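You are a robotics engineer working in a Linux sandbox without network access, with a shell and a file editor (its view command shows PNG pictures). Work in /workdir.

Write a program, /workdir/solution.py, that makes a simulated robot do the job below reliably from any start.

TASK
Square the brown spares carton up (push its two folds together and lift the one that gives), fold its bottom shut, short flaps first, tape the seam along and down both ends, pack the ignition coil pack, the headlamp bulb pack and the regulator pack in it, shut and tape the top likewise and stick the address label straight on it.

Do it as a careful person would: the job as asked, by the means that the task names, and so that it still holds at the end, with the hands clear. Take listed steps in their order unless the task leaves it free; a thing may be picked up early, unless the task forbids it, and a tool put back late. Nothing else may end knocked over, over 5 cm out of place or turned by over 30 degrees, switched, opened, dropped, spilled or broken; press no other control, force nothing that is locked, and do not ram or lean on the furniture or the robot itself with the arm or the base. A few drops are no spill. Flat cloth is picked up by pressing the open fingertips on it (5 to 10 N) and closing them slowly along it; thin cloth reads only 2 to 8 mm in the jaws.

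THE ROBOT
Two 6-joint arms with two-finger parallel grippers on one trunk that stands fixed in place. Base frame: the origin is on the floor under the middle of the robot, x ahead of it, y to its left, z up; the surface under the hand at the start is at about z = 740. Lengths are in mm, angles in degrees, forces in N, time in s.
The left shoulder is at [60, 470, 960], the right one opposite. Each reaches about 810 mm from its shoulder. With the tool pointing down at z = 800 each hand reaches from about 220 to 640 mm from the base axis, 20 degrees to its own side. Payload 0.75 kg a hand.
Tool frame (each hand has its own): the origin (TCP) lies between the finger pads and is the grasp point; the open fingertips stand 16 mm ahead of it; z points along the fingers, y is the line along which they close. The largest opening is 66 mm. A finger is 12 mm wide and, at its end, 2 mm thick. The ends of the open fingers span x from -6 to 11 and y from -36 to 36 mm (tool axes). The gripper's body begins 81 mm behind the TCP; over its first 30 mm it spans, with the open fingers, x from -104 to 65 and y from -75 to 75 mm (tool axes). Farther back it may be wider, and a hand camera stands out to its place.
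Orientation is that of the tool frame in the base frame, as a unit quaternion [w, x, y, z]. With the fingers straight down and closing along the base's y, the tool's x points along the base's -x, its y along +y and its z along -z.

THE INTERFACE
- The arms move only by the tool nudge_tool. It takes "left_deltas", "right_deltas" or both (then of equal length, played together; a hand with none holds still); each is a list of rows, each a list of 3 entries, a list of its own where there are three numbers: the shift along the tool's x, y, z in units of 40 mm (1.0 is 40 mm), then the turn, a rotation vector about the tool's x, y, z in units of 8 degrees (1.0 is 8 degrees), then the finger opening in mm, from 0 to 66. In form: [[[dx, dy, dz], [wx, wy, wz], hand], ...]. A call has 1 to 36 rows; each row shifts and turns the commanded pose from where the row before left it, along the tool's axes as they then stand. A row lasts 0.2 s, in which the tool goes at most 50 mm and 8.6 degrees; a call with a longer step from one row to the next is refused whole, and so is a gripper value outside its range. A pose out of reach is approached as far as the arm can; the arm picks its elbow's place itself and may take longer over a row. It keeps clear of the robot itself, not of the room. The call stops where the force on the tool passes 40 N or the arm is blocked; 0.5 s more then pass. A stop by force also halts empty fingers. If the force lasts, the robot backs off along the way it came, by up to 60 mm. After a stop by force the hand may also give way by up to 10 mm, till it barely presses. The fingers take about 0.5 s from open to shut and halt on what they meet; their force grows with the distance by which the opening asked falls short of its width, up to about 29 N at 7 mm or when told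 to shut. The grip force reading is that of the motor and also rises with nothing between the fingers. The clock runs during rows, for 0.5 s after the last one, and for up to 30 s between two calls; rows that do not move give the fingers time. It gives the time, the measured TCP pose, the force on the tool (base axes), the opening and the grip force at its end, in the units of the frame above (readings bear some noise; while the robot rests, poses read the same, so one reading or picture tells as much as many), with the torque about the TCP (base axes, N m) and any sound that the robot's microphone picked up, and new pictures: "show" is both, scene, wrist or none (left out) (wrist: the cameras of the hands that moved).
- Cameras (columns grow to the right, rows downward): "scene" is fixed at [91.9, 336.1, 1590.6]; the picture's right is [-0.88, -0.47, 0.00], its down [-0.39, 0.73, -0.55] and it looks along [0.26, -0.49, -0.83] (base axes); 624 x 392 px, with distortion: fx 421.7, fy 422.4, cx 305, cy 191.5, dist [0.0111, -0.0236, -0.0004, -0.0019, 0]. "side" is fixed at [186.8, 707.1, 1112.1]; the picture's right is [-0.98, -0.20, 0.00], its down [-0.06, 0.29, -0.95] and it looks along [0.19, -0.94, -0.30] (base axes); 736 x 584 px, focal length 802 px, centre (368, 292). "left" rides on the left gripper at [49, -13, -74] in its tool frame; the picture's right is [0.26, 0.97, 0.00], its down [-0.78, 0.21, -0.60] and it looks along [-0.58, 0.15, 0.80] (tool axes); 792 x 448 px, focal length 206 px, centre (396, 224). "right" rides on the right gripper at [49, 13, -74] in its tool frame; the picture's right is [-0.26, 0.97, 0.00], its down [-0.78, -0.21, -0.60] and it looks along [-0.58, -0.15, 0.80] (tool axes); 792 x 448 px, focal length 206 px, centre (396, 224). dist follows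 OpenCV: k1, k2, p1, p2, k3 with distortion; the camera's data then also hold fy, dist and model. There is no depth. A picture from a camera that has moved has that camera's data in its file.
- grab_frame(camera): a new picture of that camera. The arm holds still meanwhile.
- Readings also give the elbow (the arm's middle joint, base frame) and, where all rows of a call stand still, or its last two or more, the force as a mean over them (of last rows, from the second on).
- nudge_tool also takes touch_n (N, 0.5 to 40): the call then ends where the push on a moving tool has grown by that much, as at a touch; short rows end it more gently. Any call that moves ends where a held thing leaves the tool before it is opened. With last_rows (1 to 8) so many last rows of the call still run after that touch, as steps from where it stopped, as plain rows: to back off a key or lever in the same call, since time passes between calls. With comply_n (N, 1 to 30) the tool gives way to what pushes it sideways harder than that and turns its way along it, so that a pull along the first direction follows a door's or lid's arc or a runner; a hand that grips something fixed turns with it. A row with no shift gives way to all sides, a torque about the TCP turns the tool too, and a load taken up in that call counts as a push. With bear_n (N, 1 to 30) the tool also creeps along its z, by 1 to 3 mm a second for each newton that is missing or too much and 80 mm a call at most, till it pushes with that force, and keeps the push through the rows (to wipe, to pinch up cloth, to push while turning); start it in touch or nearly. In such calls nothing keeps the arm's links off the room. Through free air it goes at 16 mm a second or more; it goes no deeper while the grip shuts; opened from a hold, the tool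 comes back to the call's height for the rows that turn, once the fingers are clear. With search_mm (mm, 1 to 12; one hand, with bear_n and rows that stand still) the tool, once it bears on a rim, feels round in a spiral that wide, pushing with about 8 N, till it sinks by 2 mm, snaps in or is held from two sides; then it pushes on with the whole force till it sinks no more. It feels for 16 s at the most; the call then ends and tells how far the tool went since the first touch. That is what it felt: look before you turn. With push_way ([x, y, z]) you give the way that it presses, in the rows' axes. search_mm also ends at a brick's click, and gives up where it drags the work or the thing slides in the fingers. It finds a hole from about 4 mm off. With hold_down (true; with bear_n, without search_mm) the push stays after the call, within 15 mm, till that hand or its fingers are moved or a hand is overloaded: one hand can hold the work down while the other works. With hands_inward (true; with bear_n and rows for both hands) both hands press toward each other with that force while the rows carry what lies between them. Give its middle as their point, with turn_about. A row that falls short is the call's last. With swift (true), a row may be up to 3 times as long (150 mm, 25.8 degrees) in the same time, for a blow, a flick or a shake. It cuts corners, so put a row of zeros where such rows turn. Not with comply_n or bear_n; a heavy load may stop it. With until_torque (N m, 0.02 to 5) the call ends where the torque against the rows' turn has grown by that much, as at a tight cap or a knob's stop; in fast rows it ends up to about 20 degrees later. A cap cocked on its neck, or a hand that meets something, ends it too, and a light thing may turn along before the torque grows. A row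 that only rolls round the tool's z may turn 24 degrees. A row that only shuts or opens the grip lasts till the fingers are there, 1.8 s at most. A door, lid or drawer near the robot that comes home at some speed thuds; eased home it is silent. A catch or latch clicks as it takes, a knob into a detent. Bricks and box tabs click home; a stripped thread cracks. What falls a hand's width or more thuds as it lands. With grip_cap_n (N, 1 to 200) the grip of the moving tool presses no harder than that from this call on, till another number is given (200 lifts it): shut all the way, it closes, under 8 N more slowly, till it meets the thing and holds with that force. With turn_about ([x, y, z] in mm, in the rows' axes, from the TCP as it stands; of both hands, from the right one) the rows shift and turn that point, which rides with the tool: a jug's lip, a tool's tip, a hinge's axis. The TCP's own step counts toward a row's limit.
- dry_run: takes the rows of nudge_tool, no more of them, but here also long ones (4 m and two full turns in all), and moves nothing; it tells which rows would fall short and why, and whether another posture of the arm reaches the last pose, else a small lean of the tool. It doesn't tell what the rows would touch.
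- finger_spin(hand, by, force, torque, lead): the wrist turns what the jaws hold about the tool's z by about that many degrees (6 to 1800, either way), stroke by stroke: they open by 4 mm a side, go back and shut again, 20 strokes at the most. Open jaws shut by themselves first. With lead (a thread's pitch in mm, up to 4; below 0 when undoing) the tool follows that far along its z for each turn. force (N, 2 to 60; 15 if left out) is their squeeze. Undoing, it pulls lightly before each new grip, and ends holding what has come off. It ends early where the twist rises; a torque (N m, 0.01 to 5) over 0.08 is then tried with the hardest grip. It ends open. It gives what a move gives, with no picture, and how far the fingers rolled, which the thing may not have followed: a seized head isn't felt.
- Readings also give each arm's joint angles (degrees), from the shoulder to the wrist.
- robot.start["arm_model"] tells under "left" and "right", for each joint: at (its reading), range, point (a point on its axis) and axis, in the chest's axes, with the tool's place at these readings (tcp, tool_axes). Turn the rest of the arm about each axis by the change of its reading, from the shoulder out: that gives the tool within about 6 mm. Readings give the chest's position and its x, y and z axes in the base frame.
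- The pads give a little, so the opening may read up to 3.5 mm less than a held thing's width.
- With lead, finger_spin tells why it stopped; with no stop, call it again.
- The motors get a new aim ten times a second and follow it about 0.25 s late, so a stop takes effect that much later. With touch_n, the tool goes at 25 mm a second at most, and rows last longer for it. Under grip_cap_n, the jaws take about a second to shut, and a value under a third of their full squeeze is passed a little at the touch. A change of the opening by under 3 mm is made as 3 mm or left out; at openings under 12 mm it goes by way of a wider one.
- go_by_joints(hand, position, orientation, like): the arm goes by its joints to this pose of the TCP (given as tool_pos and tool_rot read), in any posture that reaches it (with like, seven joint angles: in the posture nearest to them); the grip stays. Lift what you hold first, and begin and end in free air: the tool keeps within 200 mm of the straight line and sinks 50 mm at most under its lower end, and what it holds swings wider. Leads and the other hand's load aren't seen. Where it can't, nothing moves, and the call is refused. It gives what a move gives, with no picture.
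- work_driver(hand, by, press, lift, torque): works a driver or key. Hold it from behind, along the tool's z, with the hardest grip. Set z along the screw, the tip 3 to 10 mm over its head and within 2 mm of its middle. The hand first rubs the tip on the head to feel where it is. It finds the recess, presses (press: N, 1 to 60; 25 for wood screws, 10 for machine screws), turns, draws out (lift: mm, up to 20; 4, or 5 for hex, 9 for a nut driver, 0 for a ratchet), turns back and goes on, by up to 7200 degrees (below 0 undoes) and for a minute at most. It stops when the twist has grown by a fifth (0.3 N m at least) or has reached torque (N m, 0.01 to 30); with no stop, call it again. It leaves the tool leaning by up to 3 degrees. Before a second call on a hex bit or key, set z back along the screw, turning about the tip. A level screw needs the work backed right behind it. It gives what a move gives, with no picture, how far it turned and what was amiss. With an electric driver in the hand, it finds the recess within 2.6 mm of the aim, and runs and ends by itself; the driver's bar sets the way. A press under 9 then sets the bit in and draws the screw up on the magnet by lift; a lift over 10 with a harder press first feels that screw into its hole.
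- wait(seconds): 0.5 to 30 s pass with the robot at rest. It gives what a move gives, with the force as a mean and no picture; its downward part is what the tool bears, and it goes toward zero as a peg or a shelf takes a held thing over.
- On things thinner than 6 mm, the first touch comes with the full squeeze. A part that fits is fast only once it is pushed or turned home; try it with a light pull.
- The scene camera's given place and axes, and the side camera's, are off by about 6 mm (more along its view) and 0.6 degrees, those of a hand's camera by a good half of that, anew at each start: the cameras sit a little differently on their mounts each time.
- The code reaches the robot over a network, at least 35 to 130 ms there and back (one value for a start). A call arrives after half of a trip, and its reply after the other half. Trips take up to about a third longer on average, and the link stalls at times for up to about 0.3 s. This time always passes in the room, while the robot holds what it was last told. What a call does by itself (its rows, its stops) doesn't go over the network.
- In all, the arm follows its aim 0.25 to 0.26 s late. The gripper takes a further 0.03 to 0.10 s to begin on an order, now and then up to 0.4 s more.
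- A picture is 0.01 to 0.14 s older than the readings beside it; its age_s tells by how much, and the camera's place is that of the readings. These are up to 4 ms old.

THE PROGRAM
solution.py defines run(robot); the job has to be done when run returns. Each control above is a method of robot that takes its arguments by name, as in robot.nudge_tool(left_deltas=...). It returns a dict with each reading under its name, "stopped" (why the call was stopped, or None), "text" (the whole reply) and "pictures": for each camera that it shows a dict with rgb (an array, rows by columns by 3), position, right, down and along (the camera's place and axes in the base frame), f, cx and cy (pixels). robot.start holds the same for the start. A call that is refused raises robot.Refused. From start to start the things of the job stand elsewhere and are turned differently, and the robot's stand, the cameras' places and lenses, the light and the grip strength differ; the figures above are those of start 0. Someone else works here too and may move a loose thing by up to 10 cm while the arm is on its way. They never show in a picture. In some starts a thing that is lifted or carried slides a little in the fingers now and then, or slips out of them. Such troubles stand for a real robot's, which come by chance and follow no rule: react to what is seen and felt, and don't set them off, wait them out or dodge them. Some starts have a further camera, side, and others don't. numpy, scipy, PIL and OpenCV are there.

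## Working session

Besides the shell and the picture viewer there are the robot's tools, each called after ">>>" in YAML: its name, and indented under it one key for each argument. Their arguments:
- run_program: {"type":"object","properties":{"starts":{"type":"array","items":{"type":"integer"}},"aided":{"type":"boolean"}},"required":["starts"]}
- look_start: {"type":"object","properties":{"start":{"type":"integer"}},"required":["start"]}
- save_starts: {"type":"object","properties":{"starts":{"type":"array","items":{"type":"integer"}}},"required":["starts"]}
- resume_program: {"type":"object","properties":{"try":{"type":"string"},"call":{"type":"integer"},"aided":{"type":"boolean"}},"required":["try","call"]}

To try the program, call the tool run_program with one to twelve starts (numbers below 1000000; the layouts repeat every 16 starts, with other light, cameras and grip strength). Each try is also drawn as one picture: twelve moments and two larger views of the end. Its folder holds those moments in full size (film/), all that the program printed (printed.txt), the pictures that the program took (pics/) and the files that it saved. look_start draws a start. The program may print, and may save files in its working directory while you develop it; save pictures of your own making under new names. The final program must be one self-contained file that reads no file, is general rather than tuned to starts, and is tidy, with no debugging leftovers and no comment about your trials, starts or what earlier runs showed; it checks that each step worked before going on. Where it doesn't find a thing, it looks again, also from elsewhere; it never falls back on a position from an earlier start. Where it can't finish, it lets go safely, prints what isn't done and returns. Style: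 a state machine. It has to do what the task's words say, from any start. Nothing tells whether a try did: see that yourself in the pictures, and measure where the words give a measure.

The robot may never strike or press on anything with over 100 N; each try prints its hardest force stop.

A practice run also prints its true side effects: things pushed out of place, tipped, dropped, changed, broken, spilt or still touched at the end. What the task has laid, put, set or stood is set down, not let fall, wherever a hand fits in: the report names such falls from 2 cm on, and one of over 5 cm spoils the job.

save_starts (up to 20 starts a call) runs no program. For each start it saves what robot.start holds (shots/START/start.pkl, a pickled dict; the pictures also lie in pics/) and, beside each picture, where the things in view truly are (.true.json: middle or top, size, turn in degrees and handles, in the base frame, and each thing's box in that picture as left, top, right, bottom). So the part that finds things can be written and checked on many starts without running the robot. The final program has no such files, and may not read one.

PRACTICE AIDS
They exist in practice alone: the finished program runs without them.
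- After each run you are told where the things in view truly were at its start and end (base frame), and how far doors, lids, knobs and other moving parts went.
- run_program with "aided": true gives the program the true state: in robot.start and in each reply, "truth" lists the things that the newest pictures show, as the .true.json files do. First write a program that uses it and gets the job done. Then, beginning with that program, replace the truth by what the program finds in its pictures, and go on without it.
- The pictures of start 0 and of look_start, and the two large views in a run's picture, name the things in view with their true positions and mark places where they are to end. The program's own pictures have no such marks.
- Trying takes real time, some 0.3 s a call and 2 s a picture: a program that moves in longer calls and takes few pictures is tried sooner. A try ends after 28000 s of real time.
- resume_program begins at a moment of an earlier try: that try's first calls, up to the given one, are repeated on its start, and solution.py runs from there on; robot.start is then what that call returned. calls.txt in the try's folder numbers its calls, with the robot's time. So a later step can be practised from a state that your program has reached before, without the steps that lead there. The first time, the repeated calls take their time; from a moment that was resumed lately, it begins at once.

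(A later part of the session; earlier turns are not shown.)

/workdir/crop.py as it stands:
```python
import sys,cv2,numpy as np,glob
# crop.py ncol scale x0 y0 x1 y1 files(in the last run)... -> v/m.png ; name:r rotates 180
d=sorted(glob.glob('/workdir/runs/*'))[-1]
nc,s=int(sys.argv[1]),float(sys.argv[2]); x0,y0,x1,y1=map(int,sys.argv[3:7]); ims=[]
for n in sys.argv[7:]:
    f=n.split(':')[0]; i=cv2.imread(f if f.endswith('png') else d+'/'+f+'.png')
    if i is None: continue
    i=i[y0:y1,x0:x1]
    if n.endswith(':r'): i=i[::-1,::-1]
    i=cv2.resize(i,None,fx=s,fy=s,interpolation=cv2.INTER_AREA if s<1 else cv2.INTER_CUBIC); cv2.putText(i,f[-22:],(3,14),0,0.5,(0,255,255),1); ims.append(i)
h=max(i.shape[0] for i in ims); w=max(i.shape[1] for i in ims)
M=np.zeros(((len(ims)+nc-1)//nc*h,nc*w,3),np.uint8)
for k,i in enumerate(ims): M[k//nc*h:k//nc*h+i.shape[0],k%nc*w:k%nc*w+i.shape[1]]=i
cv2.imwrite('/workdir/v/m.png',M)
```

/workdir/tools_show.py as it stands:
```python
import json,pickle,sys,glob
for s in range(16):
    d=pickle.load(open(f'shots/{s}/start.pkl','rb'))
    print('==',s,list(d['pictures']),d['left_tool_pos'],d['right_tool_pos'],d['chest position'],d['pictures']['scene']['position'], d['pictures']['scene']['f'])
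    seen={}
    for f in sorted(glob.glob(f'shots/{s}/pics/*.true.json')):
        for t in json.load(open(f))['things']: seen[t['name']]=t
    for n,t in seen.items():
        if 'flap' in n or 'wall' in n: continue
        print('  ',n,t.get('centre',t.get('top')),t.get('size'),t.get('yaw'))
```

>>> run_program:
  starts: [0]
  aided: true

```text
start 0: the program ran to its end; ended at 38 s after 20 calls; force stops 0; side effects: pk regulator is still touched; picture: runs/012_start0/film.png
truly, at the start (base frame, mm): brown spares carton middle [387.0, -150.0, 742.0], turned -90.0 degrees; ignition coil pack middle [332.0, 198.0, 770.0], turned -90.0 degrees; brown spares carton inside top [342.0, -150.0, 818.0], turned -90.0 degrees; headlamp bulb pack middle [287.0, 90.0, 771.0], turned -90.0 degrees; regulator pack middle [377.0, 90.0, 767.0], turned -90.0 degrees; address label middle [506.0, 120.0, 815.0], turned -90.0 degrees; small goods board middle [332.0, 130.0, 744.0], turned -90.0 degrees; label feeder middle [532.0, 120.0, 777.0], turned -90.0 degrees; brown spares carton left bottom flap middle [302.0, -115.0, 748.0], turned to 0.0 degrees (shut 90.0, open 0.0); brown spares carton front bottom flap middle [298.0, -150.0, 742.0], turned to 0.0 degrees (shut 90.0, open 0.0); brown spares carton left wall middle [387.0, -115.0, 748.0], turned to 2.0 degrees (shut 90.0, open 0.0); brown spares carton left top flap middle [472.0, -115.0, 748.0], turned to 0.0 degrees (shut 90.0, open 0.0); brown spares carton back bottom flap middle [298.0, -300.0, 751.0], turned to 0.0 degrees (shut 90.0, open 0.0); brown spares carton back wall middle [387.0, -300.0, 751.0], turned to 178.0 degrees (shut 90.0, open 0.0); brown spares carton front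 top flap middle [476.0, -150.0, 742.0], turned to 0.0 degrees (shut 90.0, open 0.0); brown spares carton back top flap middle [476.0, -300.0, 751.0], turned to 0.0 degrees (shut 90.0, open 0.0)
truly, at the end (base frame, mm): brown spares carton middle [387.0, -150.0, 742.0], turned -90.0 degrees; ignition coil pack middle [332.0, 198.0, 770.0], turned -90.0 degrees; brown spares carton inside top [342.0, -150.0, 818.0], turned -90.0 degrees; headlamp bulb pack middle [287.0, 90.0, 771.0], turned -90.0 degrees; regulator pack middle [377.0, 90.0, 767.0], turned -90.0 degrees; address label middle [506.0, 120.0, 815.0], turned -90.0 degrees; brown spares carton left wall middle [387.0, -115.0, 748.0], turned to 2.0 degrees (shut 90.0, open 0.0); brown spares carton left top flap middle [472.0, -115.0, 748.0], turned to 0.0 degrees (shut 90.0, open 0.0); brown spares carton left bottom flap middle [302.0, -115.0, 748.0], turned to 0.0 degrees (shut 90.0, open 0.0); brown spares carton front top flap middle [476.0, -150.0, 742.0], turned to 0.0 degrees (shut 90.0, open 0.0); brown spares carton front bottom flap middle [298.0, -150.0, 742.0], turned to 0.0 degrees (shut 90.0, open 0.0); small goods board middle [332.0, 130.0, 744.0], turned -90.0 degrees; brown spares carton right wall middle [387.0, -335.0, 744.0], turned to 2.0 degrees (shut 90.0, open 0.0); brown spares carton back wall middle [387.0, -300.0, 751.0], turned to 178.0 degrees (shut 90.0, open 0.0); brown spares carton right bottom flap middle [302.0, -335.0, 744.0], turned to -0.0 degrees (shut 90.0, open 0.0); label feeder middle [532.0, 120.0, 777.0], turned -90.0 degrees
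truly, parts that move: brown spares carton left bottom flap turns from 90 (shut) to 0 (open) degrees: 0 at the start, 0 to 0 on the way, 0 at the end; brown spares carton front bottom flap turns from 90 (shut) to 0 (open) degrees: 0 at the start, 0 to 0 on the way, 0 at the end; brown spares carton left wall turns from 90 (shut) to 0 (open) degrees: 2 at the start, 2 to 2 on the way, 2 at the end; brown spares carton left top flap turns from 90 (shut) to 0 (open) degrees: 0 at the start, 0 to 0 on the way, 0 at the end; brown spares carton back bottom flap turns from 90 (shut) to 0 (open) degrees: 0 at the start, 0 to 0 on the way, 0 at the end; brown spares carton back wall turns from 90 (shut) to 0 (open) degrees: 178 at the start, 178 to 178 on the way, 178 at the end; brown spares carton front top flap turns from 90 (shut) to 0 (open) degrees: 0 at the start, 0 to 0 on the way, 0 at the end; brown spares carton back top flap turns from 90 (shut) to 0 (open) degrees: 0 at the start, 0 to 0 on the way, 0 at the end
3.0 l [387.4 -13.3 846.5] err [0.4 3.2 1.5] [ 0.4 -0.2 -0.2] F [-7.5 11.1  1.3] g 0.0 22.1 
3.0 r [ 385.1 -429.7  844. ] err [-1.9  5.8 -1. ] [ 0.9  0.7 -0.1] F [ 8.6  0.4 -4.3] g 0.0 22.6 
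4.2 l [389.1 -16.1 782.2] err [2.1 0.4 7.2] [-0.1 -0.4 -0.1] F [ 0.3 -1.4  3.2] g 0.0 21.7 
4.2 r [ 387.9 -430.5  779.3] err [0.9 5.  4.3] [ 0.9 -0.5 -0.1] F [ 1.3 -0.1  3.5] g 0.0 22.7 
6.8 l [389.1 -16.2 770.9] err [ 2.1  0.3 -4.1] [-0.1 -0.3  0.1] F [-0.5  0.3  4. ] g 0.0 21.4 
9.3 r [ 387.6 -430.2  774.3] err [ 0.6  5.3 -0.7] [ 0.9 -0.2 -0.3] F [-0.9  0.2  4.9] g 0.0 22.4 
10.4 l [389.2 -22.  769.4] err [ 0.1  4.2 -3.5] [ 0.3  0.3 -0.1] F [-7.3 11.8  3. ] g 0.0 20.9 
11.8 r [ 388.3 -419.7  773.9] err [ 0.7 -3.5 -2.4] [-0.  -0.3  0.2] F [ 2.  -0.5  0.7] g 0.0 22.7 
14.8 r [ 386.5 -382.4  773.8] err [-1.1 33.8 -2.5] [ 0.1 -0.   0.2] F [-1.  -2.1  1.8] g 0.0 22.6 
   TRUTH back wall:178; carton:[387.0, -150.0, 742.0] yaw -90.0 tilt 0 [220.0, 101.0, 4.0]; left wall:2
17.9 r [ 380.1 -363.2  840.1] err [-6.4  3.6 -6.7] [-0.4  1.5 -0. ] F [ 0.   1.3 -5.8] g 0.0 22.7 
17.9 l [386.5 -33.  766.6] err [-2.6  1.1 -5.8] [ 0.7  0.1 -0.1] F [ 3.3 -6.1 -0.4] g 0.0 21.0 
   TRUTH back wall:178; carton:[387.0, -150.0, 742.0] yaw -90.0 tilt 0 [220.0, 101.0, 4.0]; left wall:2
21.0 r [ 380.6 -338.5  892.8] err [-5.9  1.9 -7.4] [-0.6  1.5  0.3] F [ 0.6  0.6 -5.6] g 0.0 22.6 
21.0 l [385.  -61.2 770.6] err [-4.1 -3.3  0.1] [ 0.  -0.4 -0.5] F [ 0.3 -2.   3.6] g 0.0 21.2 
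   TRUTH back wall:178; carton:[387.0, -150.0, 742.0] yaw -90.0 tilt 0 [220.0, 101.0, 4.0]; left wall:2
24.0 r [ 383.6 -251.7  915.3] err [-2.9 -0.7 -2.3] [-0.4  0.3  0.1] F [-7.7 -4.1  1. ] g 0.0 22.3 
24.0 l [385.2 -69.6 769.5] err [-3.9 -3.6 -0.3] [ 0.2 -0.1 -0.5] F [-2.1 -0.7  3.7] g 0.0 21.4 
   TRUTH back wall:178; carton:[387.0, -150.0, 742.0] yaw -90.0 tilt 0 [220.0, 101.0, 4.0]; left wall:2
26.0 r [ 386.6 -306.9  914.8] err [ 0.1  4.1 -2.8] [ 0.   1.  -0.1] F [ 8.2  2.  -3.9] g 0.0 22.6 
27.4 r [ 383.7 -408.1  960.2] err [-2.8  2.9 -7.4] [ 0.5  1.7 -0.3] F [ 0.8  0.9 -5. ] g 0.0 22.2 
   TRUTH back wall:178; carton:[387.0, -150.0, 742.0] yaw -90.0 tilt 0 [220.0, 101.0, 4.0]; left wall:2
   TRUTH back wall:178; carton:[387.0, -150.0, 742.0] yaw -90.0 tilt 0 [220.0, 101.0, 4.0]; left wall:2
```

```bash
cd /workdir; python3 crop.py 4 1.2 150 30 470 330 s30 s60 s100 s6
```

```text
(no output)
```

View /workdir/v/m.png

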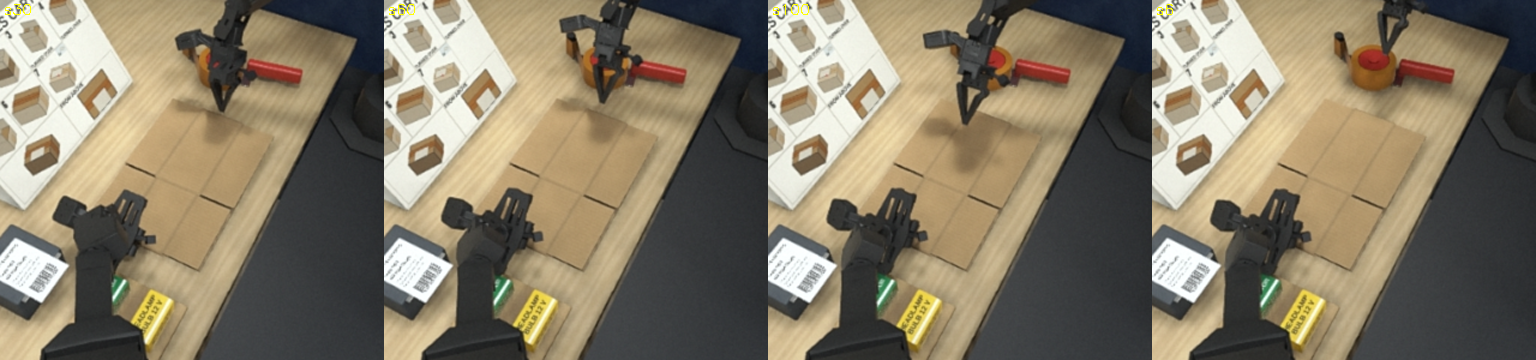

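```bash
cd /workdir && cat b.sh && cat src/head.py src/kin.py src/arms0.py
```

```text
#!/bin/bash
cd /workdir; cat src/head.py src/kin.py src/arms0.py "$@" > solution.py; python3 -m py_compile solution.py
import numpy as np, cv2, time, os, pickle
from scipy.spatial.transform import Rotation as Rot
from scipy.optimize import least_squares
np.set_printoptions(precision=1, suppress=True, linewidth=160)
X,Y,Z=np.eye(3)
def q2R(q): return Rot.from_quat([q[1],q[2],q[3],q[0]]).as_matrix()
def R2q(R):
    q=Rot.from_matrix(R).as_quat(); return [q[3],q[0],q[1],q[2]]
def unit(v): v=np.asarray(v,float); return v/np.linalg.norm(v)
def V(*a): return np.array(a,float)
def frame(z,x):
    z=unit(z); x=np.asarray(x,float); x=unit(x-z*(x@z)); return np.column_stack([x,np.cross(z,x),z])
def rv(v): return Rot.from_rotvec(np.radians(v)).as_matrix()
def logR(R): return Rot.from_matrix(R).as_rotvec(degrees=True)
CAMP={'left':np.array([49,-13,-74.]),'right':np.array([49,13,-74.])}
CAMA={'left':np.array([[0.26,0.97,0],[-0.78,0.21,-0.6],[-0.58,0.15,0.8]]).T,'right':np.array([[-0.26,0.97,0],[-0.78,-0.21,-0.6],[-0.58,-0.15,0.8]]).T}
def look(h,campos,target,imgdown,up=25):
    z=unit(np.array(target,float)-campos); d=np.array(imgdown,float); d=unit(d-z*(d@z)); x=np.cross(d,z)
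    a=np.radians(up); z2=z*np.cos(a)+d*np.sin(a); d2=np.cross(z2,x)
    U,_,W=np.linalg.svd(CAMA[h]); R=np.column_stack([x,d2,z2])@(U@W).T
    return np.array(campos,float)-R@CAMP[h],R
SIDE={'left':1,'right':-1}
def rx(a): c,s=np.cos(a),np.sin(a); return np.array([[1,0,0],[0,c,-s],[0,s,c]])
def ry(a): c,s=np.cos(a),np.sin(a); return np.array([[c,0,s],[0,1,0],[-s,0,c]])
def rz(a): c,s=np.cos(a),np.sin(a); return np.array([[c,-s,0],[s,c,0],[0,0,1]])
L1,L2,L3,A0=305.94,300.0,199.8,np.arctan2(60,300)
LO=np.array([-175,-104,2,-175,-105,-175.]);HI=np.array([175,70,178,175,126,175.])
def fk(h,q,full=False):
    s=-SIDE[h]; q=np.radians(q)
    S=np.array([60,470*SIDE[h],960.])
    R1=rz(s*q[0]); E=S+R1@ry(q[1]+A0)@[0,0,L1]
    R3=R1@ry(q[1]+q[2]); W=E+R3@[0,0,L2]
    R=R3@rz(s*q[3])@ry(q[4])@rz(s*q[5])
    p=W+R[:,2]*L3
    return (p,R,E,W) if full else (p,R)
def ik(h,p,R,flip=False):
    s=-SIDE[h]; S=np.array([60,470*SIDE[h],960.])
    W=np.asarray(p,float)-R[:,2]*L3-S
    az=np.arctan2(W[1],W[0]); r=np.hypot(W[0],W[1]); d=np.hypot(r,W[2])
    c=(d*d-L1*L1-L2*L2)/(2*L1*L2)
    if abs(c)>1: return None
    b=np.arccos(c); up=np.arctan2(r,W[2])-np.arctan2(L2*np.sin(b),L1+L2*c)
    q2=up-A0; q3=b+A0
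    M=(rz(az)@ry(q2+q3)).T@R
    q5=np.arccos(np.clip(M[2,2],-1,1)); q4=np.arctan2(M[1,2],M[0,2]); q6=np.arctan2(M[2,1],-M[2,0])
    if flip: q5,q4,q6=-q5,q4-np.pi*np.sign(q4),q6-np.pi*np.sign(q6)
    return np.degrees([s*az,q2,q3,s*q4,q5,s*q6])
def margin(q): return -99 if q is None else float(min((q-LO).min(),(HI-q).min()))
def ikn(h,p,R,near):
    a,b=ik(h,p,R),ik(h,p,R,True)
    if a is None: return None
    return min((a,b),key=lambda q:np.abs(q-near).sum())
class Arms:
    def __init__(s,robot):
        s.robot=robot; s.now=robot.start; s.verbose=True; s.known={h:robot.start['t']==0 for h in SIDE}; s.data=[]
        s.cmd={h:s.pose(h) for h in SIDE}
        s.gap={h:66 if s.now[h+'_finger_gap']>60 else (0 if s.now[h+'_grasp_force']>3 or s.now[h+'_finger_gap']<3 else s.now[h+'_finger_gap']) for h in SIDE}
    def pose(s,h): return np.array(s.now[h+'_tool_pos']),q2R(s.now[h+'_tool_rot'])
    def joints(s,h): return np.delete(s.now[h+'_joint angles'],2)
    def force(s,h): return np.array(s.now[h+'_force'])
    def play(s,paths,**k):
        n=max(len(v) for v in paths.values())
        paths={h:v+[v[-1]]*(n-len(v)) for h,v in paths.items()}
        for h,v in paths.items():
            q=s.joints(h)
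            for j,w in enumerate(v):
                q=ikn(h,w[0],w[1],q)
                if margin(q)<0: print('!! reach',h,j,len(v),w[0],q); break
        for i in range(0,n,36):
            a={}
            for h,v in paths.items():
                p,R=s.cmd[h]; rows=[]
                for w in v[i:i+36]:
                    if len(w)>2: s.gap[h]=w[2]
                    rows.append([(R.T@(w[0]-p)/40).tolist(),(logR(R.T@w[1])/8).tolist(),float(s.gap[h])]); p,R=w[:2]
                a[h+'_deltas']=rows; s.cmd[h]=(p,R)
            s.now=s.robot.nudge_tool(**a,**k)
            s.log(k)
            if s.now['stopped']: break
        if s.verbose:
            for h in paths:
                p,R=s.pose(h); print(f"{s.now['t']:.1f}",h[0],p,'err',p-s.cmd[h][0],logR(R@s.cmd[h][1].T),'F',s.force(h),'g',s.now[h+'_finger_gap'],s.now[h+'_grasp_force'],(s.now['stopped'] or '')[:110])
            for l in s.now['text'].split('\n'):
                if 'sound' in l or 'heard' in l or 'short' in l: print('   >>',l[:200])
        if s.now['stopped'] or 'bear_n' in k:
            for h in paths: s.cmd[h]=s.pose(h); s.known[h]=False
        return not s.now['stopped']
    def log(s,k):
        s.data.append(dict(now={a:b for a,b in s.now.items() if a not in('pictures','truth')},cmd=dict(s.cmd),known={h:s.known[h] and not k and not s.now['stopped'] for h in SIDE})); pickle.dump(s.data,open('log.pkl','wb'))
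    def bear(s,h,way,n,rows=8,**k):
        return s.play({h:[s.cmd[h]]*rows},bear_n=n,push_way=(s.cmd[h][1].T@unit(way)).tolist(),**k)
    def settle(s,*hs,n=1):
        for i in range(n):
            goal={h:s.cmd[h] for h in hs}
            for h in hs:
                p,R=s.pose(h); s.cmd[h]=(p,R)
            s.play({h:s.line(h,[goal[h]],10,3) for h in hs})
    def line(s,h,pts,step=30,ang=6,start=None):
        p0,R0=start or s.cmd[h]; out=[]
        for w in pts:
            p1=np.array(w[0],float) if w[0] is not None else p0; R1=w[1] if len(w)>1 and w[1] is not None else R0
            r=logR(R0.T@R1); n=max(1,int(np.ceil(max(np.linalg.norm(p1-p0)/step,np.linalg.norm(r)/ang))))
            out+=[(p0+(p1-p0)*i/n,R0@rv(r*i/n))+tuple(w[2:]) for i in range(1,n+1)]; p0,R0=p1,R1
        return out
    def move(s,h,p,R=None,g=None,step=30,ang=6,**k):
        return s.play({h:s.line(h,[(p,R) if g is None else (p,R,g)],step,ang)},**k)
    def path(s,h,pts,step=30,ang=6,**k): return s.play({h:s.line(h,pts,step,ang)},**k)
    def both(s,l,r,step=30,ang=6,**k): return s.play({'left':s.line('left',l,step,ang),'right':s.line('right',r,step,ang)},**k)
    def arc(s,h,p,R,step=35,ang=7,flip=None):
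        q0=ikn(h,*s.cmd[h],s.joints(h)); q1=ikn(h,p,R,q0) if flip is None else ik(h,p,R,flip); assert q1 is not None,(p,R)
        n=2
        while True:
            w=[fk(h,q0+(q1-q0)*i/n) for i in range(n+1)]
            if max(np.linalg.norm(a[0]-b[0]) for a,b in zip(w,w[1:]))<step and max(np.linalg.norm(logR(a[1].T@b[1])) for a,b in zip(w,w[1:]))<ang: return w[1:]
            n+=1+n//8
    def swing(s,h,p,R,**k): return s.play({h:s.arc(h,p,R,**k)})
    def go(s,h,p,R,flip=False):
        q=ik(h,p,R,flip); s.now=s.robot.go_by_joints(hand=h,position=list(map(float,p)),orientation=list(map(float,R2q(R))),like=np.insert(q,2,0).tolist()); s.cmd[h]=(np.array(p,float),R)
        if s.verbose: print(f"{s.now['t']:.1f} go",h[0],s.pose(h)[0]-p,s.joints(h),q,s.now['stopped'])
    def grip(s,h,g,n=3,**k): return s.play({h:[s.cmd[h]+(g,)]*n},**k)
    def by(s,h,d,**k): return s.move(h,s.cmd[h][0]+d,**k)
    def pic(s,cam,name=None):
        r=s.robot.grab_frame(camera=cam); c=r['pictures'][cam]
        if name: cv2.imwrite(name+'.png',c['rgb'][:,:,::-1])
        s.truth={t['name'].replace('brown spares ',''):t for t in r.get('truth',[])}
        return c
    def tell(s,*keys):
        o=[]
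        for n,t in s.truth.items():
            if any(k in n.replace('carton ','') for k in keys) and 'inside' not in n:
                n=n.replace('carton ','').replace('bottom','B').replace('top','T').replace(' flap','')
                o.append(f"{n}:{t['now']:.0f}" if 'now' in t else f"{n}:{t.get('centre',t.get('top'))} yaw {t.get('yaw')} tilt {t.get('tilt')} {t.get('size')}")
        print('   TRUTH','; '.join(sorted(o)))
        
```

```bash
cd /workdir && cat exp/gun.py exp/sq.py exp/e1.py dev.py crop.py mont.py; ls runs shots shots/0 shots/0/pics
```

```text
PHI=np.radians(55)
TG=frame(V(np.sin(PHI),0,-np.cos(PHI)),V(-1,0,0))   # tool axes in gun frame
def gunpose(roller,travel,lean):
    t=unit(travel); l=np.radians(lean)
    a=-(Z*np.cos(l)+t*np.sin(l)); b=-t*np.cos(l)+Z*np.sin(l); G=np.column_stack([a,b,np.cross(a,b)])
    return np.array(roller,float)+G@V(-221,38,-6),G@TG
def pickgun(A,hp,yaw):
    h='right'; G=rz(np.radians(yaw)); P=V(hp[0],hp[1],763)+G[:,0]*10; R=G@TG
    A.go(h,P+[0,0,110],R,True); A.move(h,P+[0,0,40],g=50); A.move(h,P,step=8)
    A.move(h,A.cmd[h][0]+P-A.pose(h)[0])
    A.grip(h,0,5); A.by(h,[0,0,150],step=10)
def tilted(d,th,roll):
    t=np.radians(th); z=unit(d)*np.sin(t)-Z*np.cos(t); return frame(z,unit(d)*np.cos(t)+Z*np.sin(t))@rz(np.radians(roll))
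def tip(p,R): return np.array(p,float)-R[:,2]*16,R
def square(A,c,yaw,over=100):
    u=V(np.cos(np.radians(yaw)),np.sin(np.radians(yaw)),0); c=V(c[0],c[1],740)
    Lf=c-u*110; Hn=c+u*110; Rf=c+u*260
    RL=tilted(u,20,90); RR=tilted(-u,20,-90)
    A.play({'left':[w+(0,) for w in A.arc('left',*tip(Lf-u*18+Z*90,RL),flip=False)],'right':[w+(0,) for w in A.arc('right',*tip(Rf+u*20+Z*90,RR),flip=False)]})
    A.both([tip(Lf-u*18+Z*20,RL)],[tip(Rf+u*20+Z*20,RR)])
    for h in SIDE: A.bear(h,-Z,1,10)
    A.by('left',u*10+Z*2,step=4); A.by('right',-u*14+Z*2,step=4); A.bear('right',-u,6,12)
    A.pic('right','r1');A.pic('left','l1'); A.tell('wall','carton')
    p0=A.cmd['right'][0]; l0=A.cmd['left'][0]+RL[:,2]*16
    def sh(th): return np.clip((th-20)/50,0,1)
    def at(th): t=np.radians(th); return (p0+146*(u*(np.cos(t)-1)+Z*np.sin(t))-u*(2+min(th/5,3))+u*45*sh(th),tilted(-u,20+25*sh(th),-90))
    def lt(th): return tip(l0+u*45*sh(th),tilted(u,20+22*sh(th),90))
    for a,b in ((0,30),(30,60),(60,over)):
        T=np.linspace(a,b,13)[1:]
        A.play({'right':[at(t) for t in T],'left':[lt(t) for t in T]}); A.pic('scene',f's{b}'); A.tell('wall','carton')
def run(robot):
    A=Arms(robot)
    square(A,(387,-150),-90)
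    A.by('right',V(0,-60,0),step=10);A.by('right',V(0,-100,50)); A.pic('scene','s5'); A.tell('wall','carton')
    robot.wait(seconds=10); A.pic('scene','s6'); A.tell('wall','carton')
exec(open('/workdir/src/head.py').read()+open('/workdir/src/kin.py').read())
import json,pickle,glob
def loadpic(f):
    c=json.load(open(f[:-4]+'.json')); c={k:(np.array(v) if isinstance(v,list) else v) for k,v in c.items()}
    c['rgb']=cv2.imread(f)[:,:,::-1].copy(); return c
def proj0(c,P):
    R=np.column_stack([c['right'],c['down'],c['along']]); Q=(P-c['position'])@R
    return Q[...,:2]/Q[...,2:]*c['f']+[c['cx'],c['cy']]
def rect(c,o,u,v,w,h,s=3,grid=20):
    a,b=np.meshgrid(np.arange(w*s)/s,np.arange(h*s)/s)
    uv=proj0(c,np.array(o)+a[...,None]*np.array(u)+b[...,None]*np.array(v)).astype(np.float32)
    im=cv2.remap(c['rgb'][:,:,::-1].copy(),uv[...,0]-.5,uv[...,1]-.5,cv2.INTER_CUBIC)
    if grid:
        for x in range(0,w,grid):
            for y in range(0,h,grid): cv2.circle(im,(int(x*s),int(y*s)),1,(0,255,0),-1)
    return im
import sys,cv2,numpy as np,glob
# crop.py ncol scale x0 y0 x1 y1 files(in the last run)... -> v/m.png ; name:r rotates 180
d=sorted(glob.glob('/workdir/runs/*'))[-1]
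nc,s=int(sys.argv[1]),float(sys.argv[2]); x0,y0,x1,y1=map(int,sys.argv[3:7]); ims=[]
for n in sys.argv[7:]:
    f=n.split(':')[0]; i=cv2.imread(f if f.endswith('png') else d+'/'+f+'.png')
    if i is None: continue
    i=i[y0:y1,x0:x1]
    if n.endswith(':r'): i=i[::-1,::-1]
    i=cv2.resize(i,None,fx=s,fy=s,interpolation=cv2.INTER_AREA if s<1 else cv2.INTER_CUBIC); cv2.putText(i,f[-22:],(3,14),0,0.5,(0,255,255),1); ims.append(i)
h=max(i.shape[0] for i in ims); w=max(i.shape[1] for i in ims)
M=np.zeros(((len(ims)+nc-1)//nc*h,nc*w,3),np.uint8)
for k,i in enumerate(ims): M[k//nc*h:k//nc*h+i.shape[0],k%nc*w:k%nc*w+i.shape[1]]=i
cv2.imwrite('/workdir/v/m.png',M)
import sys,cv2,numpy as np
# usage: mont.py out ncol scale files...
out,nc,s=sys.argv[1],int(sys.argv[2]),float(sys.argv[3]); fs=sys.argv[4:]
ims=[]
for f in fs:
    i=cv2.imread(f)
    if i is None: continue
    i=cv2.resize(i,None,fx=s,fy=s,interpolation=cv2.INTER_AREA if s<1 else cv2.INTER_CUBIC)
    cv2.putText(i,f.split('/')[-1][:-4],(3,14),0,0.5,(0,255,255),1); ims.append(i)
h=max(i.shape[0] for i in ims); w=max(i.shape[1] for i in ims)
nr=(len(ims)+nc-1)//nc; M=np.zeros((nr*h,nc*w,3),np.uint8)
for k,i in enumerate(ims): M[k//nc*h:k//nc*h+i.shape[0],k%nc*w:k%nc*w+i.shape[1]]=i
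cv2.imwrite(out,M)
runs:
002_start0
003_start3
004_start0
005_start0
006_start0
007_start0
008_start0
009_start0
010_start0
011_start0
012_start0

shots:
0
1
10
11
12
13
14
15
2
3
4
5
6
7
8
9

shots/0:
pics
start.pkl

shots/0/pics:
000_left.json
000_left.png
000_left.true.json
000_right.json
000_right.png
000_right.true.json
000_scene.json
000_scene.png
000_scene.true.json
000_side.json
000_side.png
000_side.true.json
```

View /workdir/start0/pics/000_scene.png

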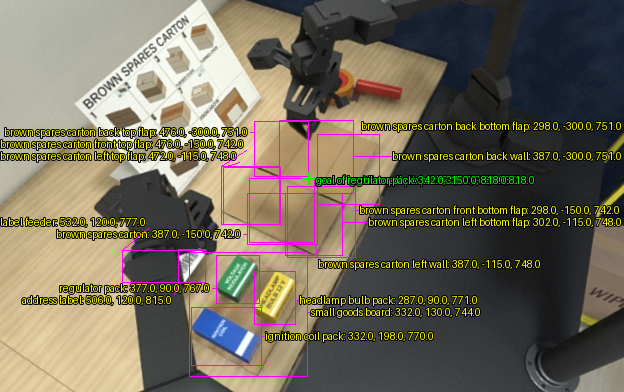

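View /workdir/start0/pics/000_side.png

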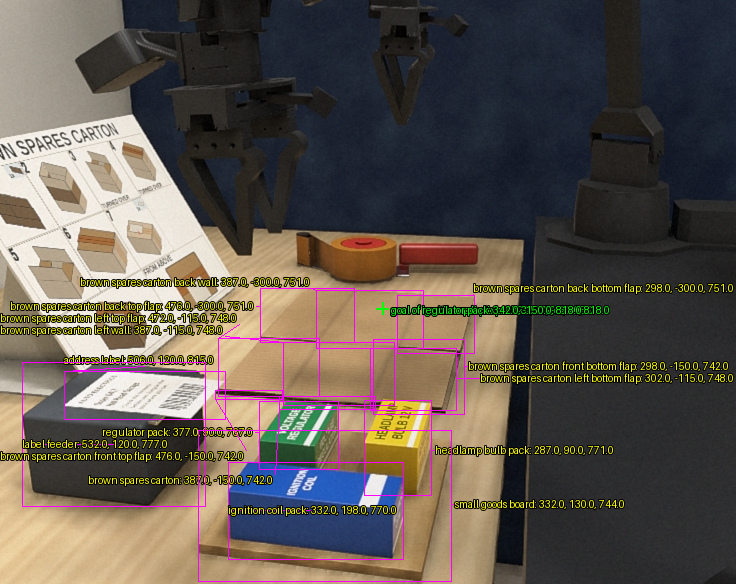

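```bash
cd /workdir && python3 -c "
import json
d=json.load(open('shots/0/pics/000_scene.true.json'))
for t in (d if isinstance(d,list) else d.get('things',d)): print(t)
" | cut -c1-330; python3 tools_show.py | head -40; cat runs/012_start0/printed.txt | cut -c1-220 | head -40
```

```text
{'name': 'brown spares carton', 'centre': [387.0, -150.0, 742.0], 'size': [220.0, 101.0, 4.0], 'yaw': -90.0, 'tilt': 0, 'foot_top_z': [740.0, 743.0], 'box': [247, 193, 317, 244]}
{'name': 'ignition coil pack', 'centre': [332.0, 198.0, 770.0], 'size': [45.0, 125.0, 42.0], 'yaw': -90.0, 'tilt': 0, 'foot_top_z': [749.0, 791.0], 'box': [191, 307, 261, 365]}
{'name': 'brown spares carton inside', 'top': [342.0, -150.0, 818.0], 'size': [208.0, 138.0], 'yaw': -90.0}
{'name': 'headlamp bulb pack', 'centre': [287.0, 90.0, 771.0], 'size': [85.0, 45.0, 45.0], 'yaw': -90.0, 'tilt': 0, 'foot_top_z': [749.0, 794.0], 'box': [254, 271, 295, 324]}
{'name': 'regulator pack', 'centre': [377.0, 90.0, 767.0], 'size': [80.0, 50.0, 36.0], 'yaw': -90.0, 'tilt': 0, 'foot_top_z': [749.0, 785.0], 'box': [216, 255, 259, 303]}
{'name': 'address label', 'centre': [506.0, 120.0, 815.0], 'size': [76.0, 114.0, 0.0], 'yaw': -90.0, 'tilt': 0, 'foot_top_z': [814.0, 816.0], 'box': [178, 249, 205, 282]}
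{'name': 'small goods board', 'centre': [332.0, 130.0, 744.0], 'size': [200.0, 170.0, 9.0], 'yaw': -90.0, 'tilt': 0, 'foot_top_z': [740.0, 749.0], 'box': [189, 252, 307, 376]}
{'name': 'label feeder', 'centre': [532.0, 120.0, 777.0], 'size': [120.0, 118.0, 75.0], 'yaw': -90.0, 'tilt': 0, 'foot_top_z': [740.0, 815.0], 'box': [122, 250, 205, 282]}
{'name': 'brown spares carton left bottom flap', 'centre': [302.0, -115.0, 748.0], 'handles': [[272.0, -139.0, 749.0]], 'moves': 'turns', 'axis': [0.0, -1.0, 0.03], 'pivot': [340.0, -115.0, 748.0], 'now': 0.0, 'shut_open': [90.0, 0.0], 'box': [285, 193, 342, 255]}
{'name': 'brown spares carton front bottom flap', 'centre': [298.0, -150.0, 742.0], 'handles': [[268.0, -114.0, 742.0]], 'moves': 'turns', 'axis': [0.0, 1.0, 0.0], 'pivot': [336.0, -150.0, 742.0], 'now': 0.0, 'shut_open': [90.0, 0.0], 'box': [287, 186, 355, 257]}
{'name': 'brown spares carton left wall', 'centre': [387.0, -115.0, 748.0], 'moves': 'turns', 'axis': [-1.0, 0.0, 0.0], 'pivot': [387.0, -190.0, 749.0], 'now': 2.0, 'shut_open': [90.0, 0.0], 'box': [249, 178, 314, 242]}
{'name': 'brown spares carton left top flap', 'centre': [472.0, -115.0, 748.0], 'handles': [[502.0, -115.0, 748.0]], 'moves': 'turns', 'axis': [0.0, 1.0, -0.03], 'pivot': [434.0, -115.0, 748.0], 'now': 0.0, 'shut_open': [90.0, 0.0], 'box': [223, 167, 280, 224]}
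{'name': 'brown spares carton back bottom flap', 'centre': [298.0, -300.0, 751.0], 'handles': [[268.0, -336.0, 751.0]], 'moves': 'turns', 'axis': [0.0, -1.0, 0.0], 'pivot': [336.0, -300.0, 751.0], 'now': 0.0, 'shut_open': [90.0, 0.0], 'box': [317, 134, 379, 204]}
{'name': 'brown spares carton back wall', 'centre': [387.0, -300.0, 751.0], 'moves': 'turns', 'axis': [-1.0, 0.0, 0.0], 'pivot': [387.0, -410.0, 749.0], 'now': 178.0, 'shut_open': [90.0, 0.0], 'box': [279, 120, 353, 193]}
{'name': 'brown spares carton front top flap', 'centre': [476.0, -150.0, 742.0], 'handles': [[506.0, -150.0, 742.0]], 'moves': 'turns', 'axis': [0.0, -1.0, 0.0], 'pivot': [438.0, -150.0, 742.0], 'now': 0.0, 'shut_open': [90.0, 0.0], 'box': [221, 166, 279, 224]}
{'name': 'brown spares carton back top flap', 'centre': [476.0, -300.0, 751.0], 'handles': [[506.0, -300.0, 751.0]], 'moves': 'turns', 'axis': [0.0, 1.0, 0.0], 'pivot': [438.0, -300.0, 751.0], 'now': 0.0, 'shut_open': [90.0, 0.0], 'box': [254, 121, 308, 176]}
== 0 ['scene', 'right', 'left', 'side'] [381.6, 170.0, 983.8] [320.6, -148.6, 1045.6] [0.2, 0.0, 960.0] [  91.9  336.1 1590.6] 421.7
   brown spares carton [387.0, -150.0, 742.0] [220.0, 101.0, 4.0] -90.0
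   ignition coil pack [332.0, 198.0, 770.0] [45.0, 125.0, 42.0] -90.0
   brown spares carton inside [342.0, -150.0, 818.0] [208.0, 138.0] -90.0
   headlamp bulb pack [287.0, 90.0, 771.0] [85.0, 45.0, 45.0] -90.0
   regulator pack [377.0, 90.0, 767.0] [80.0, 50.0, 36.0] -90.0
   address label [506.0, 120.0, 815.0] [76.0, 114.0, 0.0] -90.0
   small goods board [332.0, 130.0, 744.0] [200.0, 170.0, 9.0] -90.0
   label feeder [532.0, 120.0, 777.0] [120.0, 118.0, 75.0] -90.0
== 1 ['scene', 'right', 'left', 'side'] [329.6, 129.7, 1047.2] [330.1, -124.7, 1014.5] [0.1, -0.0, 960.0] [ 221.1  662.3 1354.4] 471.6
   brown spares carton [440.0, -147.0, 742.0] [220.0, 101.0, 4.0] -103.0
   ignition coil pack [372.0, 278.0, 770.0] [45.0, 125.0, 42.0] -84.0
   brown spares carton inside [397.0, -137.0, 818.0] [208.0, 138.0] -103.0
   headlamp bulb pack [339.0, 166.0, 771.0] [85.0, 45.0, 45.0] -84.0
   regulator pack [429.0, 176.0, 767.0] [80.0, 50.0, 36.0] -84.0
   address label [546.0, 183.0, 815.0] [76.0, 114.0, 0.0] -94.0
   small goods board [379.0, 210.0, 744.0] [200.0, 170.0, 9.0] -84.0
   label feeder [571.0, 181.0, 777.0] [120.0, 118.0, 75.0] -94.0
== 2 ['scene', 'right', 'left', 'side'] [360.6, 210.6, 1017.7] [330.5, -124.0, 1013.7] [0.1, 0.1, 960.0] [  19.5  447.7 1518.1] 534.7
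   brown spares carton [412.0, -101.0, 742.0] [220.0, 101.0, 4.0] -97.0
   ignition coil pack [395.0, 219.0, 770.0] [45.0, 125.0, 42.0] -92.0
   brown spares carton inside [367.0, -96.0, 818.0] [208.0, 138.0] -97.0
   headlamp bulb pack [345.0, 113.0, 771.0] [85.0, 45.0, 45.0] -92.0
   regulator pack [435.0, 109.0, 767.0] [80.0, 50.0, 36.0] -92.0
   address label [591.0, 197.0, 815.0] [76.0, 114.0, 0.0] -118.0
   small goods board [392.0, 151.0, 744.0] [200.0, 170.0, 9.0] -92.0
   label feeder [614.0, 185.0, 777.0] [120.0, 118.0, 75.0] -118.0
== 3 ['scene', 'right', 'left', 'side'] [322.3, 146.6, 1035.6] [390.2, -210.8, 1017.0] [0.2, -0.0, 960.1] [ 483.4  576.7 1449.2] 448.7
   brown spares carton [432.0, -141.0, 742.0] [220.0, 101.0, 4.0] -85.0
   ignition coil pack [382.0, 248.0, 770.0] [45.0, 125.0, 42.0] -90.0
   brown spares carton inside [388.0, -145.0, 818.0] [208.0, 138.0] -85.0
   headlamp bulb pack [337.0, 140.0, 771.0] [85.0, 45.0, 45.0] -90.0
   regulator pack [427.0, 140.0, 767.0] [80.0, 50.0, 36.0] -90.0
   address label [590.0, 170.0, 815.0] [76.0, 114.0, 0.0] -83.0
   small goods board [382.0, 180.0, 744.0] [200.0, 170.0, 9.0] -90.0
   label feeder [616.0, 173.0, 777.0] [120.0, 118.0, 75.0] -83.0
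== 4 ['scene', 'right', 'left', 'side'] [376.7, 303.3, 1068.0] [278.4, -74.5, 1051.3] [-0.1, -0.1, 960.2] [ -66.9  587.5 1891.5] 534.7
   brown spares carton [420.0, -65.0, 742.0] [220.0, 101.0, 4.0] -81.0
   ignition coil pack [370.0, 322.0, 770.0] [45.0, 125.0, 42.0] -104.0
   brown spares carton inside [376.0, -72.0, 818.0] [208.0, 138.0] -81.0
3.0 l [387.4 -13.3 846.5] err [0.4 3.2 1.5] [ 0.4 -0.2 -0.2] F [-7.5 11.1  1.3] g 0.0 22.1 
3.0 r [ 385.1 -429.7  844. ] err [-1.9  5.8 -1. ] [ 0.9  0.7 -0.1] F [ 8.6  0.4 -4.3] g 0.0 22.6 
4.2 l [389.1 -16.1 782.2] err [2.1 0.4 7.2] [-0.1 -0.4 -0.1] F [ 0.3 -1.4  3.2] g 0.0 21.7 
4.2 r [ 387.9 -430.5  779.3] err [0.9 5.  4.3] [ 0.9 -0.5 -0.1] F [ 1.3 -0.1  3.5] g 0.0 22.7 
6.8 l [389.1 -16.2 770.9] err [ 2.1  0.3 -4.1] [-0.1 -0.3  0.1] F [-0.5  0.3  4. ] g 0.0 21.4 
9.3 r [ 387.6 -430.2  774.3] err [ 0.6  5.3 -0.7] [ 0.9 -0.2 -0.3] F [-0.9  0.2  4.9] g 0.0 22.4 
10.4 l [389.2 -22.  769.4] err [ 0.1  4.2 -3.5] [ 0.3  0.3 -0.1] F [-7.3 11.8  3. ] g 0.0 20.9 
11.8 r [ 388.3 -419.7  773.9] err [ 0.7 -3.5 -2.4] [-0.  -0.3  0.2] F [ 2.  -0.5  0.7] g 0.0 22.7 
14.8 r [ 386.5 -382.4  773.8] err [-1.1 33.8 -2.5] [ 0.1 -0.   0.2] F [-1.  -2.1  1.8] g 0.0 22.6 
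   TRUTH back wall:178; carton:[387.0, -150.0, 742.0] yaw -90.0 tilt 0 [220.0, 101.0, 4.0]; left wall:2
17.9 r [ 380.1 -363.2  840.1] err [-6.4  3.6 -6.7] [-0.4  1.5 -0. ] F [ 0.   1.3 -5.8] g 0.0 22.7 
17.9 l [386.5 -33.  766.6] err [-2.6  1.1 -5.8] [ 0.7  0.1 -0.1] F [ 3.3 -6.1 -0.4] g 0.0 21.0 
   TRUTH back wall:178; carton:[387.0, -150.0, 742.0] yaw -90.0 tilt 0 [220.0, 101.0, 4.0]; left wall:2
21.0 r [ 380.6 -338.5  892.8] err [-5.9  1.9 -7.4] [-0.6  1.5  0.3] F [ 0.6  0.6 -5.6] g 0.0 22.6 
21.0 l [385.  -61.2 770.6] err [-4.1 -3.3  0.1] [ 0.  -0.4 -0.5] F [ 0.3 -2.   3.6] g 0.0 21.2 
   TRUTH back wall:178; carton:[387.0, -150.0, 742.0] yaw -90.0 tilt 0 [220.0, 101.0, 4.0]; left wall:2
24.0 r [ 383.6 -251.7  915.3] err [-2.9 -0.7 -2.3] [-0.4  0.3  0.1] F [-7.7 -4.1  1. ] g 0.0 22.3 
24.0 l [385.2 -69.6 769.5] err [-3.9 -3.6 -0.3] [ 0.2 -0.1 -0.5] F [-2.1 -0.7  3.7] g 0.0 21.4 
   TRUTH back wall:178; carton:[387.0, -150.0, 742.0] yaw -90.0 tilt 0 [220.0, 101.0, 4.0]; left wall:2
26.0 r [ 386.6 -306.9  914.8] err [ 0.1  4.1 -2.8] [ 0.   1.  -0.1] F [ 8.2  2.  -3.9] g 0.0 22.6 
27.4 r [ 383.7 -408.1  960.2] err [-2.8  2.9 -7.4] [ 0.5  1.7 -0.3] F [ 0.8  0.9 -5. ] g 0.0 22.2 
   TRUTH back wall:178; carton:[387.0, -150.0, 742.0] yaw -90.0 tilt 0 [220.0, 101.0, 4.0]; left wall:2
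   TRUTH back wall:178; carton:[387.0, -150.0, 742.0] yaw -90.0 tilt 0 [220.0, 101.0, 4.0]; left wall:2Exception ignored on flushing sys.stdout:
BrokenPipeError: [Errno 32] Broken pipe
```

```bash
cd /workdir && ls v | head -50; ls runs/002_start0 runs/003_start3 runs/004_start0
```

```text
m.png
m2.png
scenes0.png
scenes1.png
sides.png
runs/002_start0:
calls.txt
film
film.png
pics
printed.txt
solution.py

runs/003_start3:
calls.txt
film
film.png
pics
printed.txt
solution.py

runs/004_start0:
calls.txt
film
film.png
pics
printed.txt
solution.py
```

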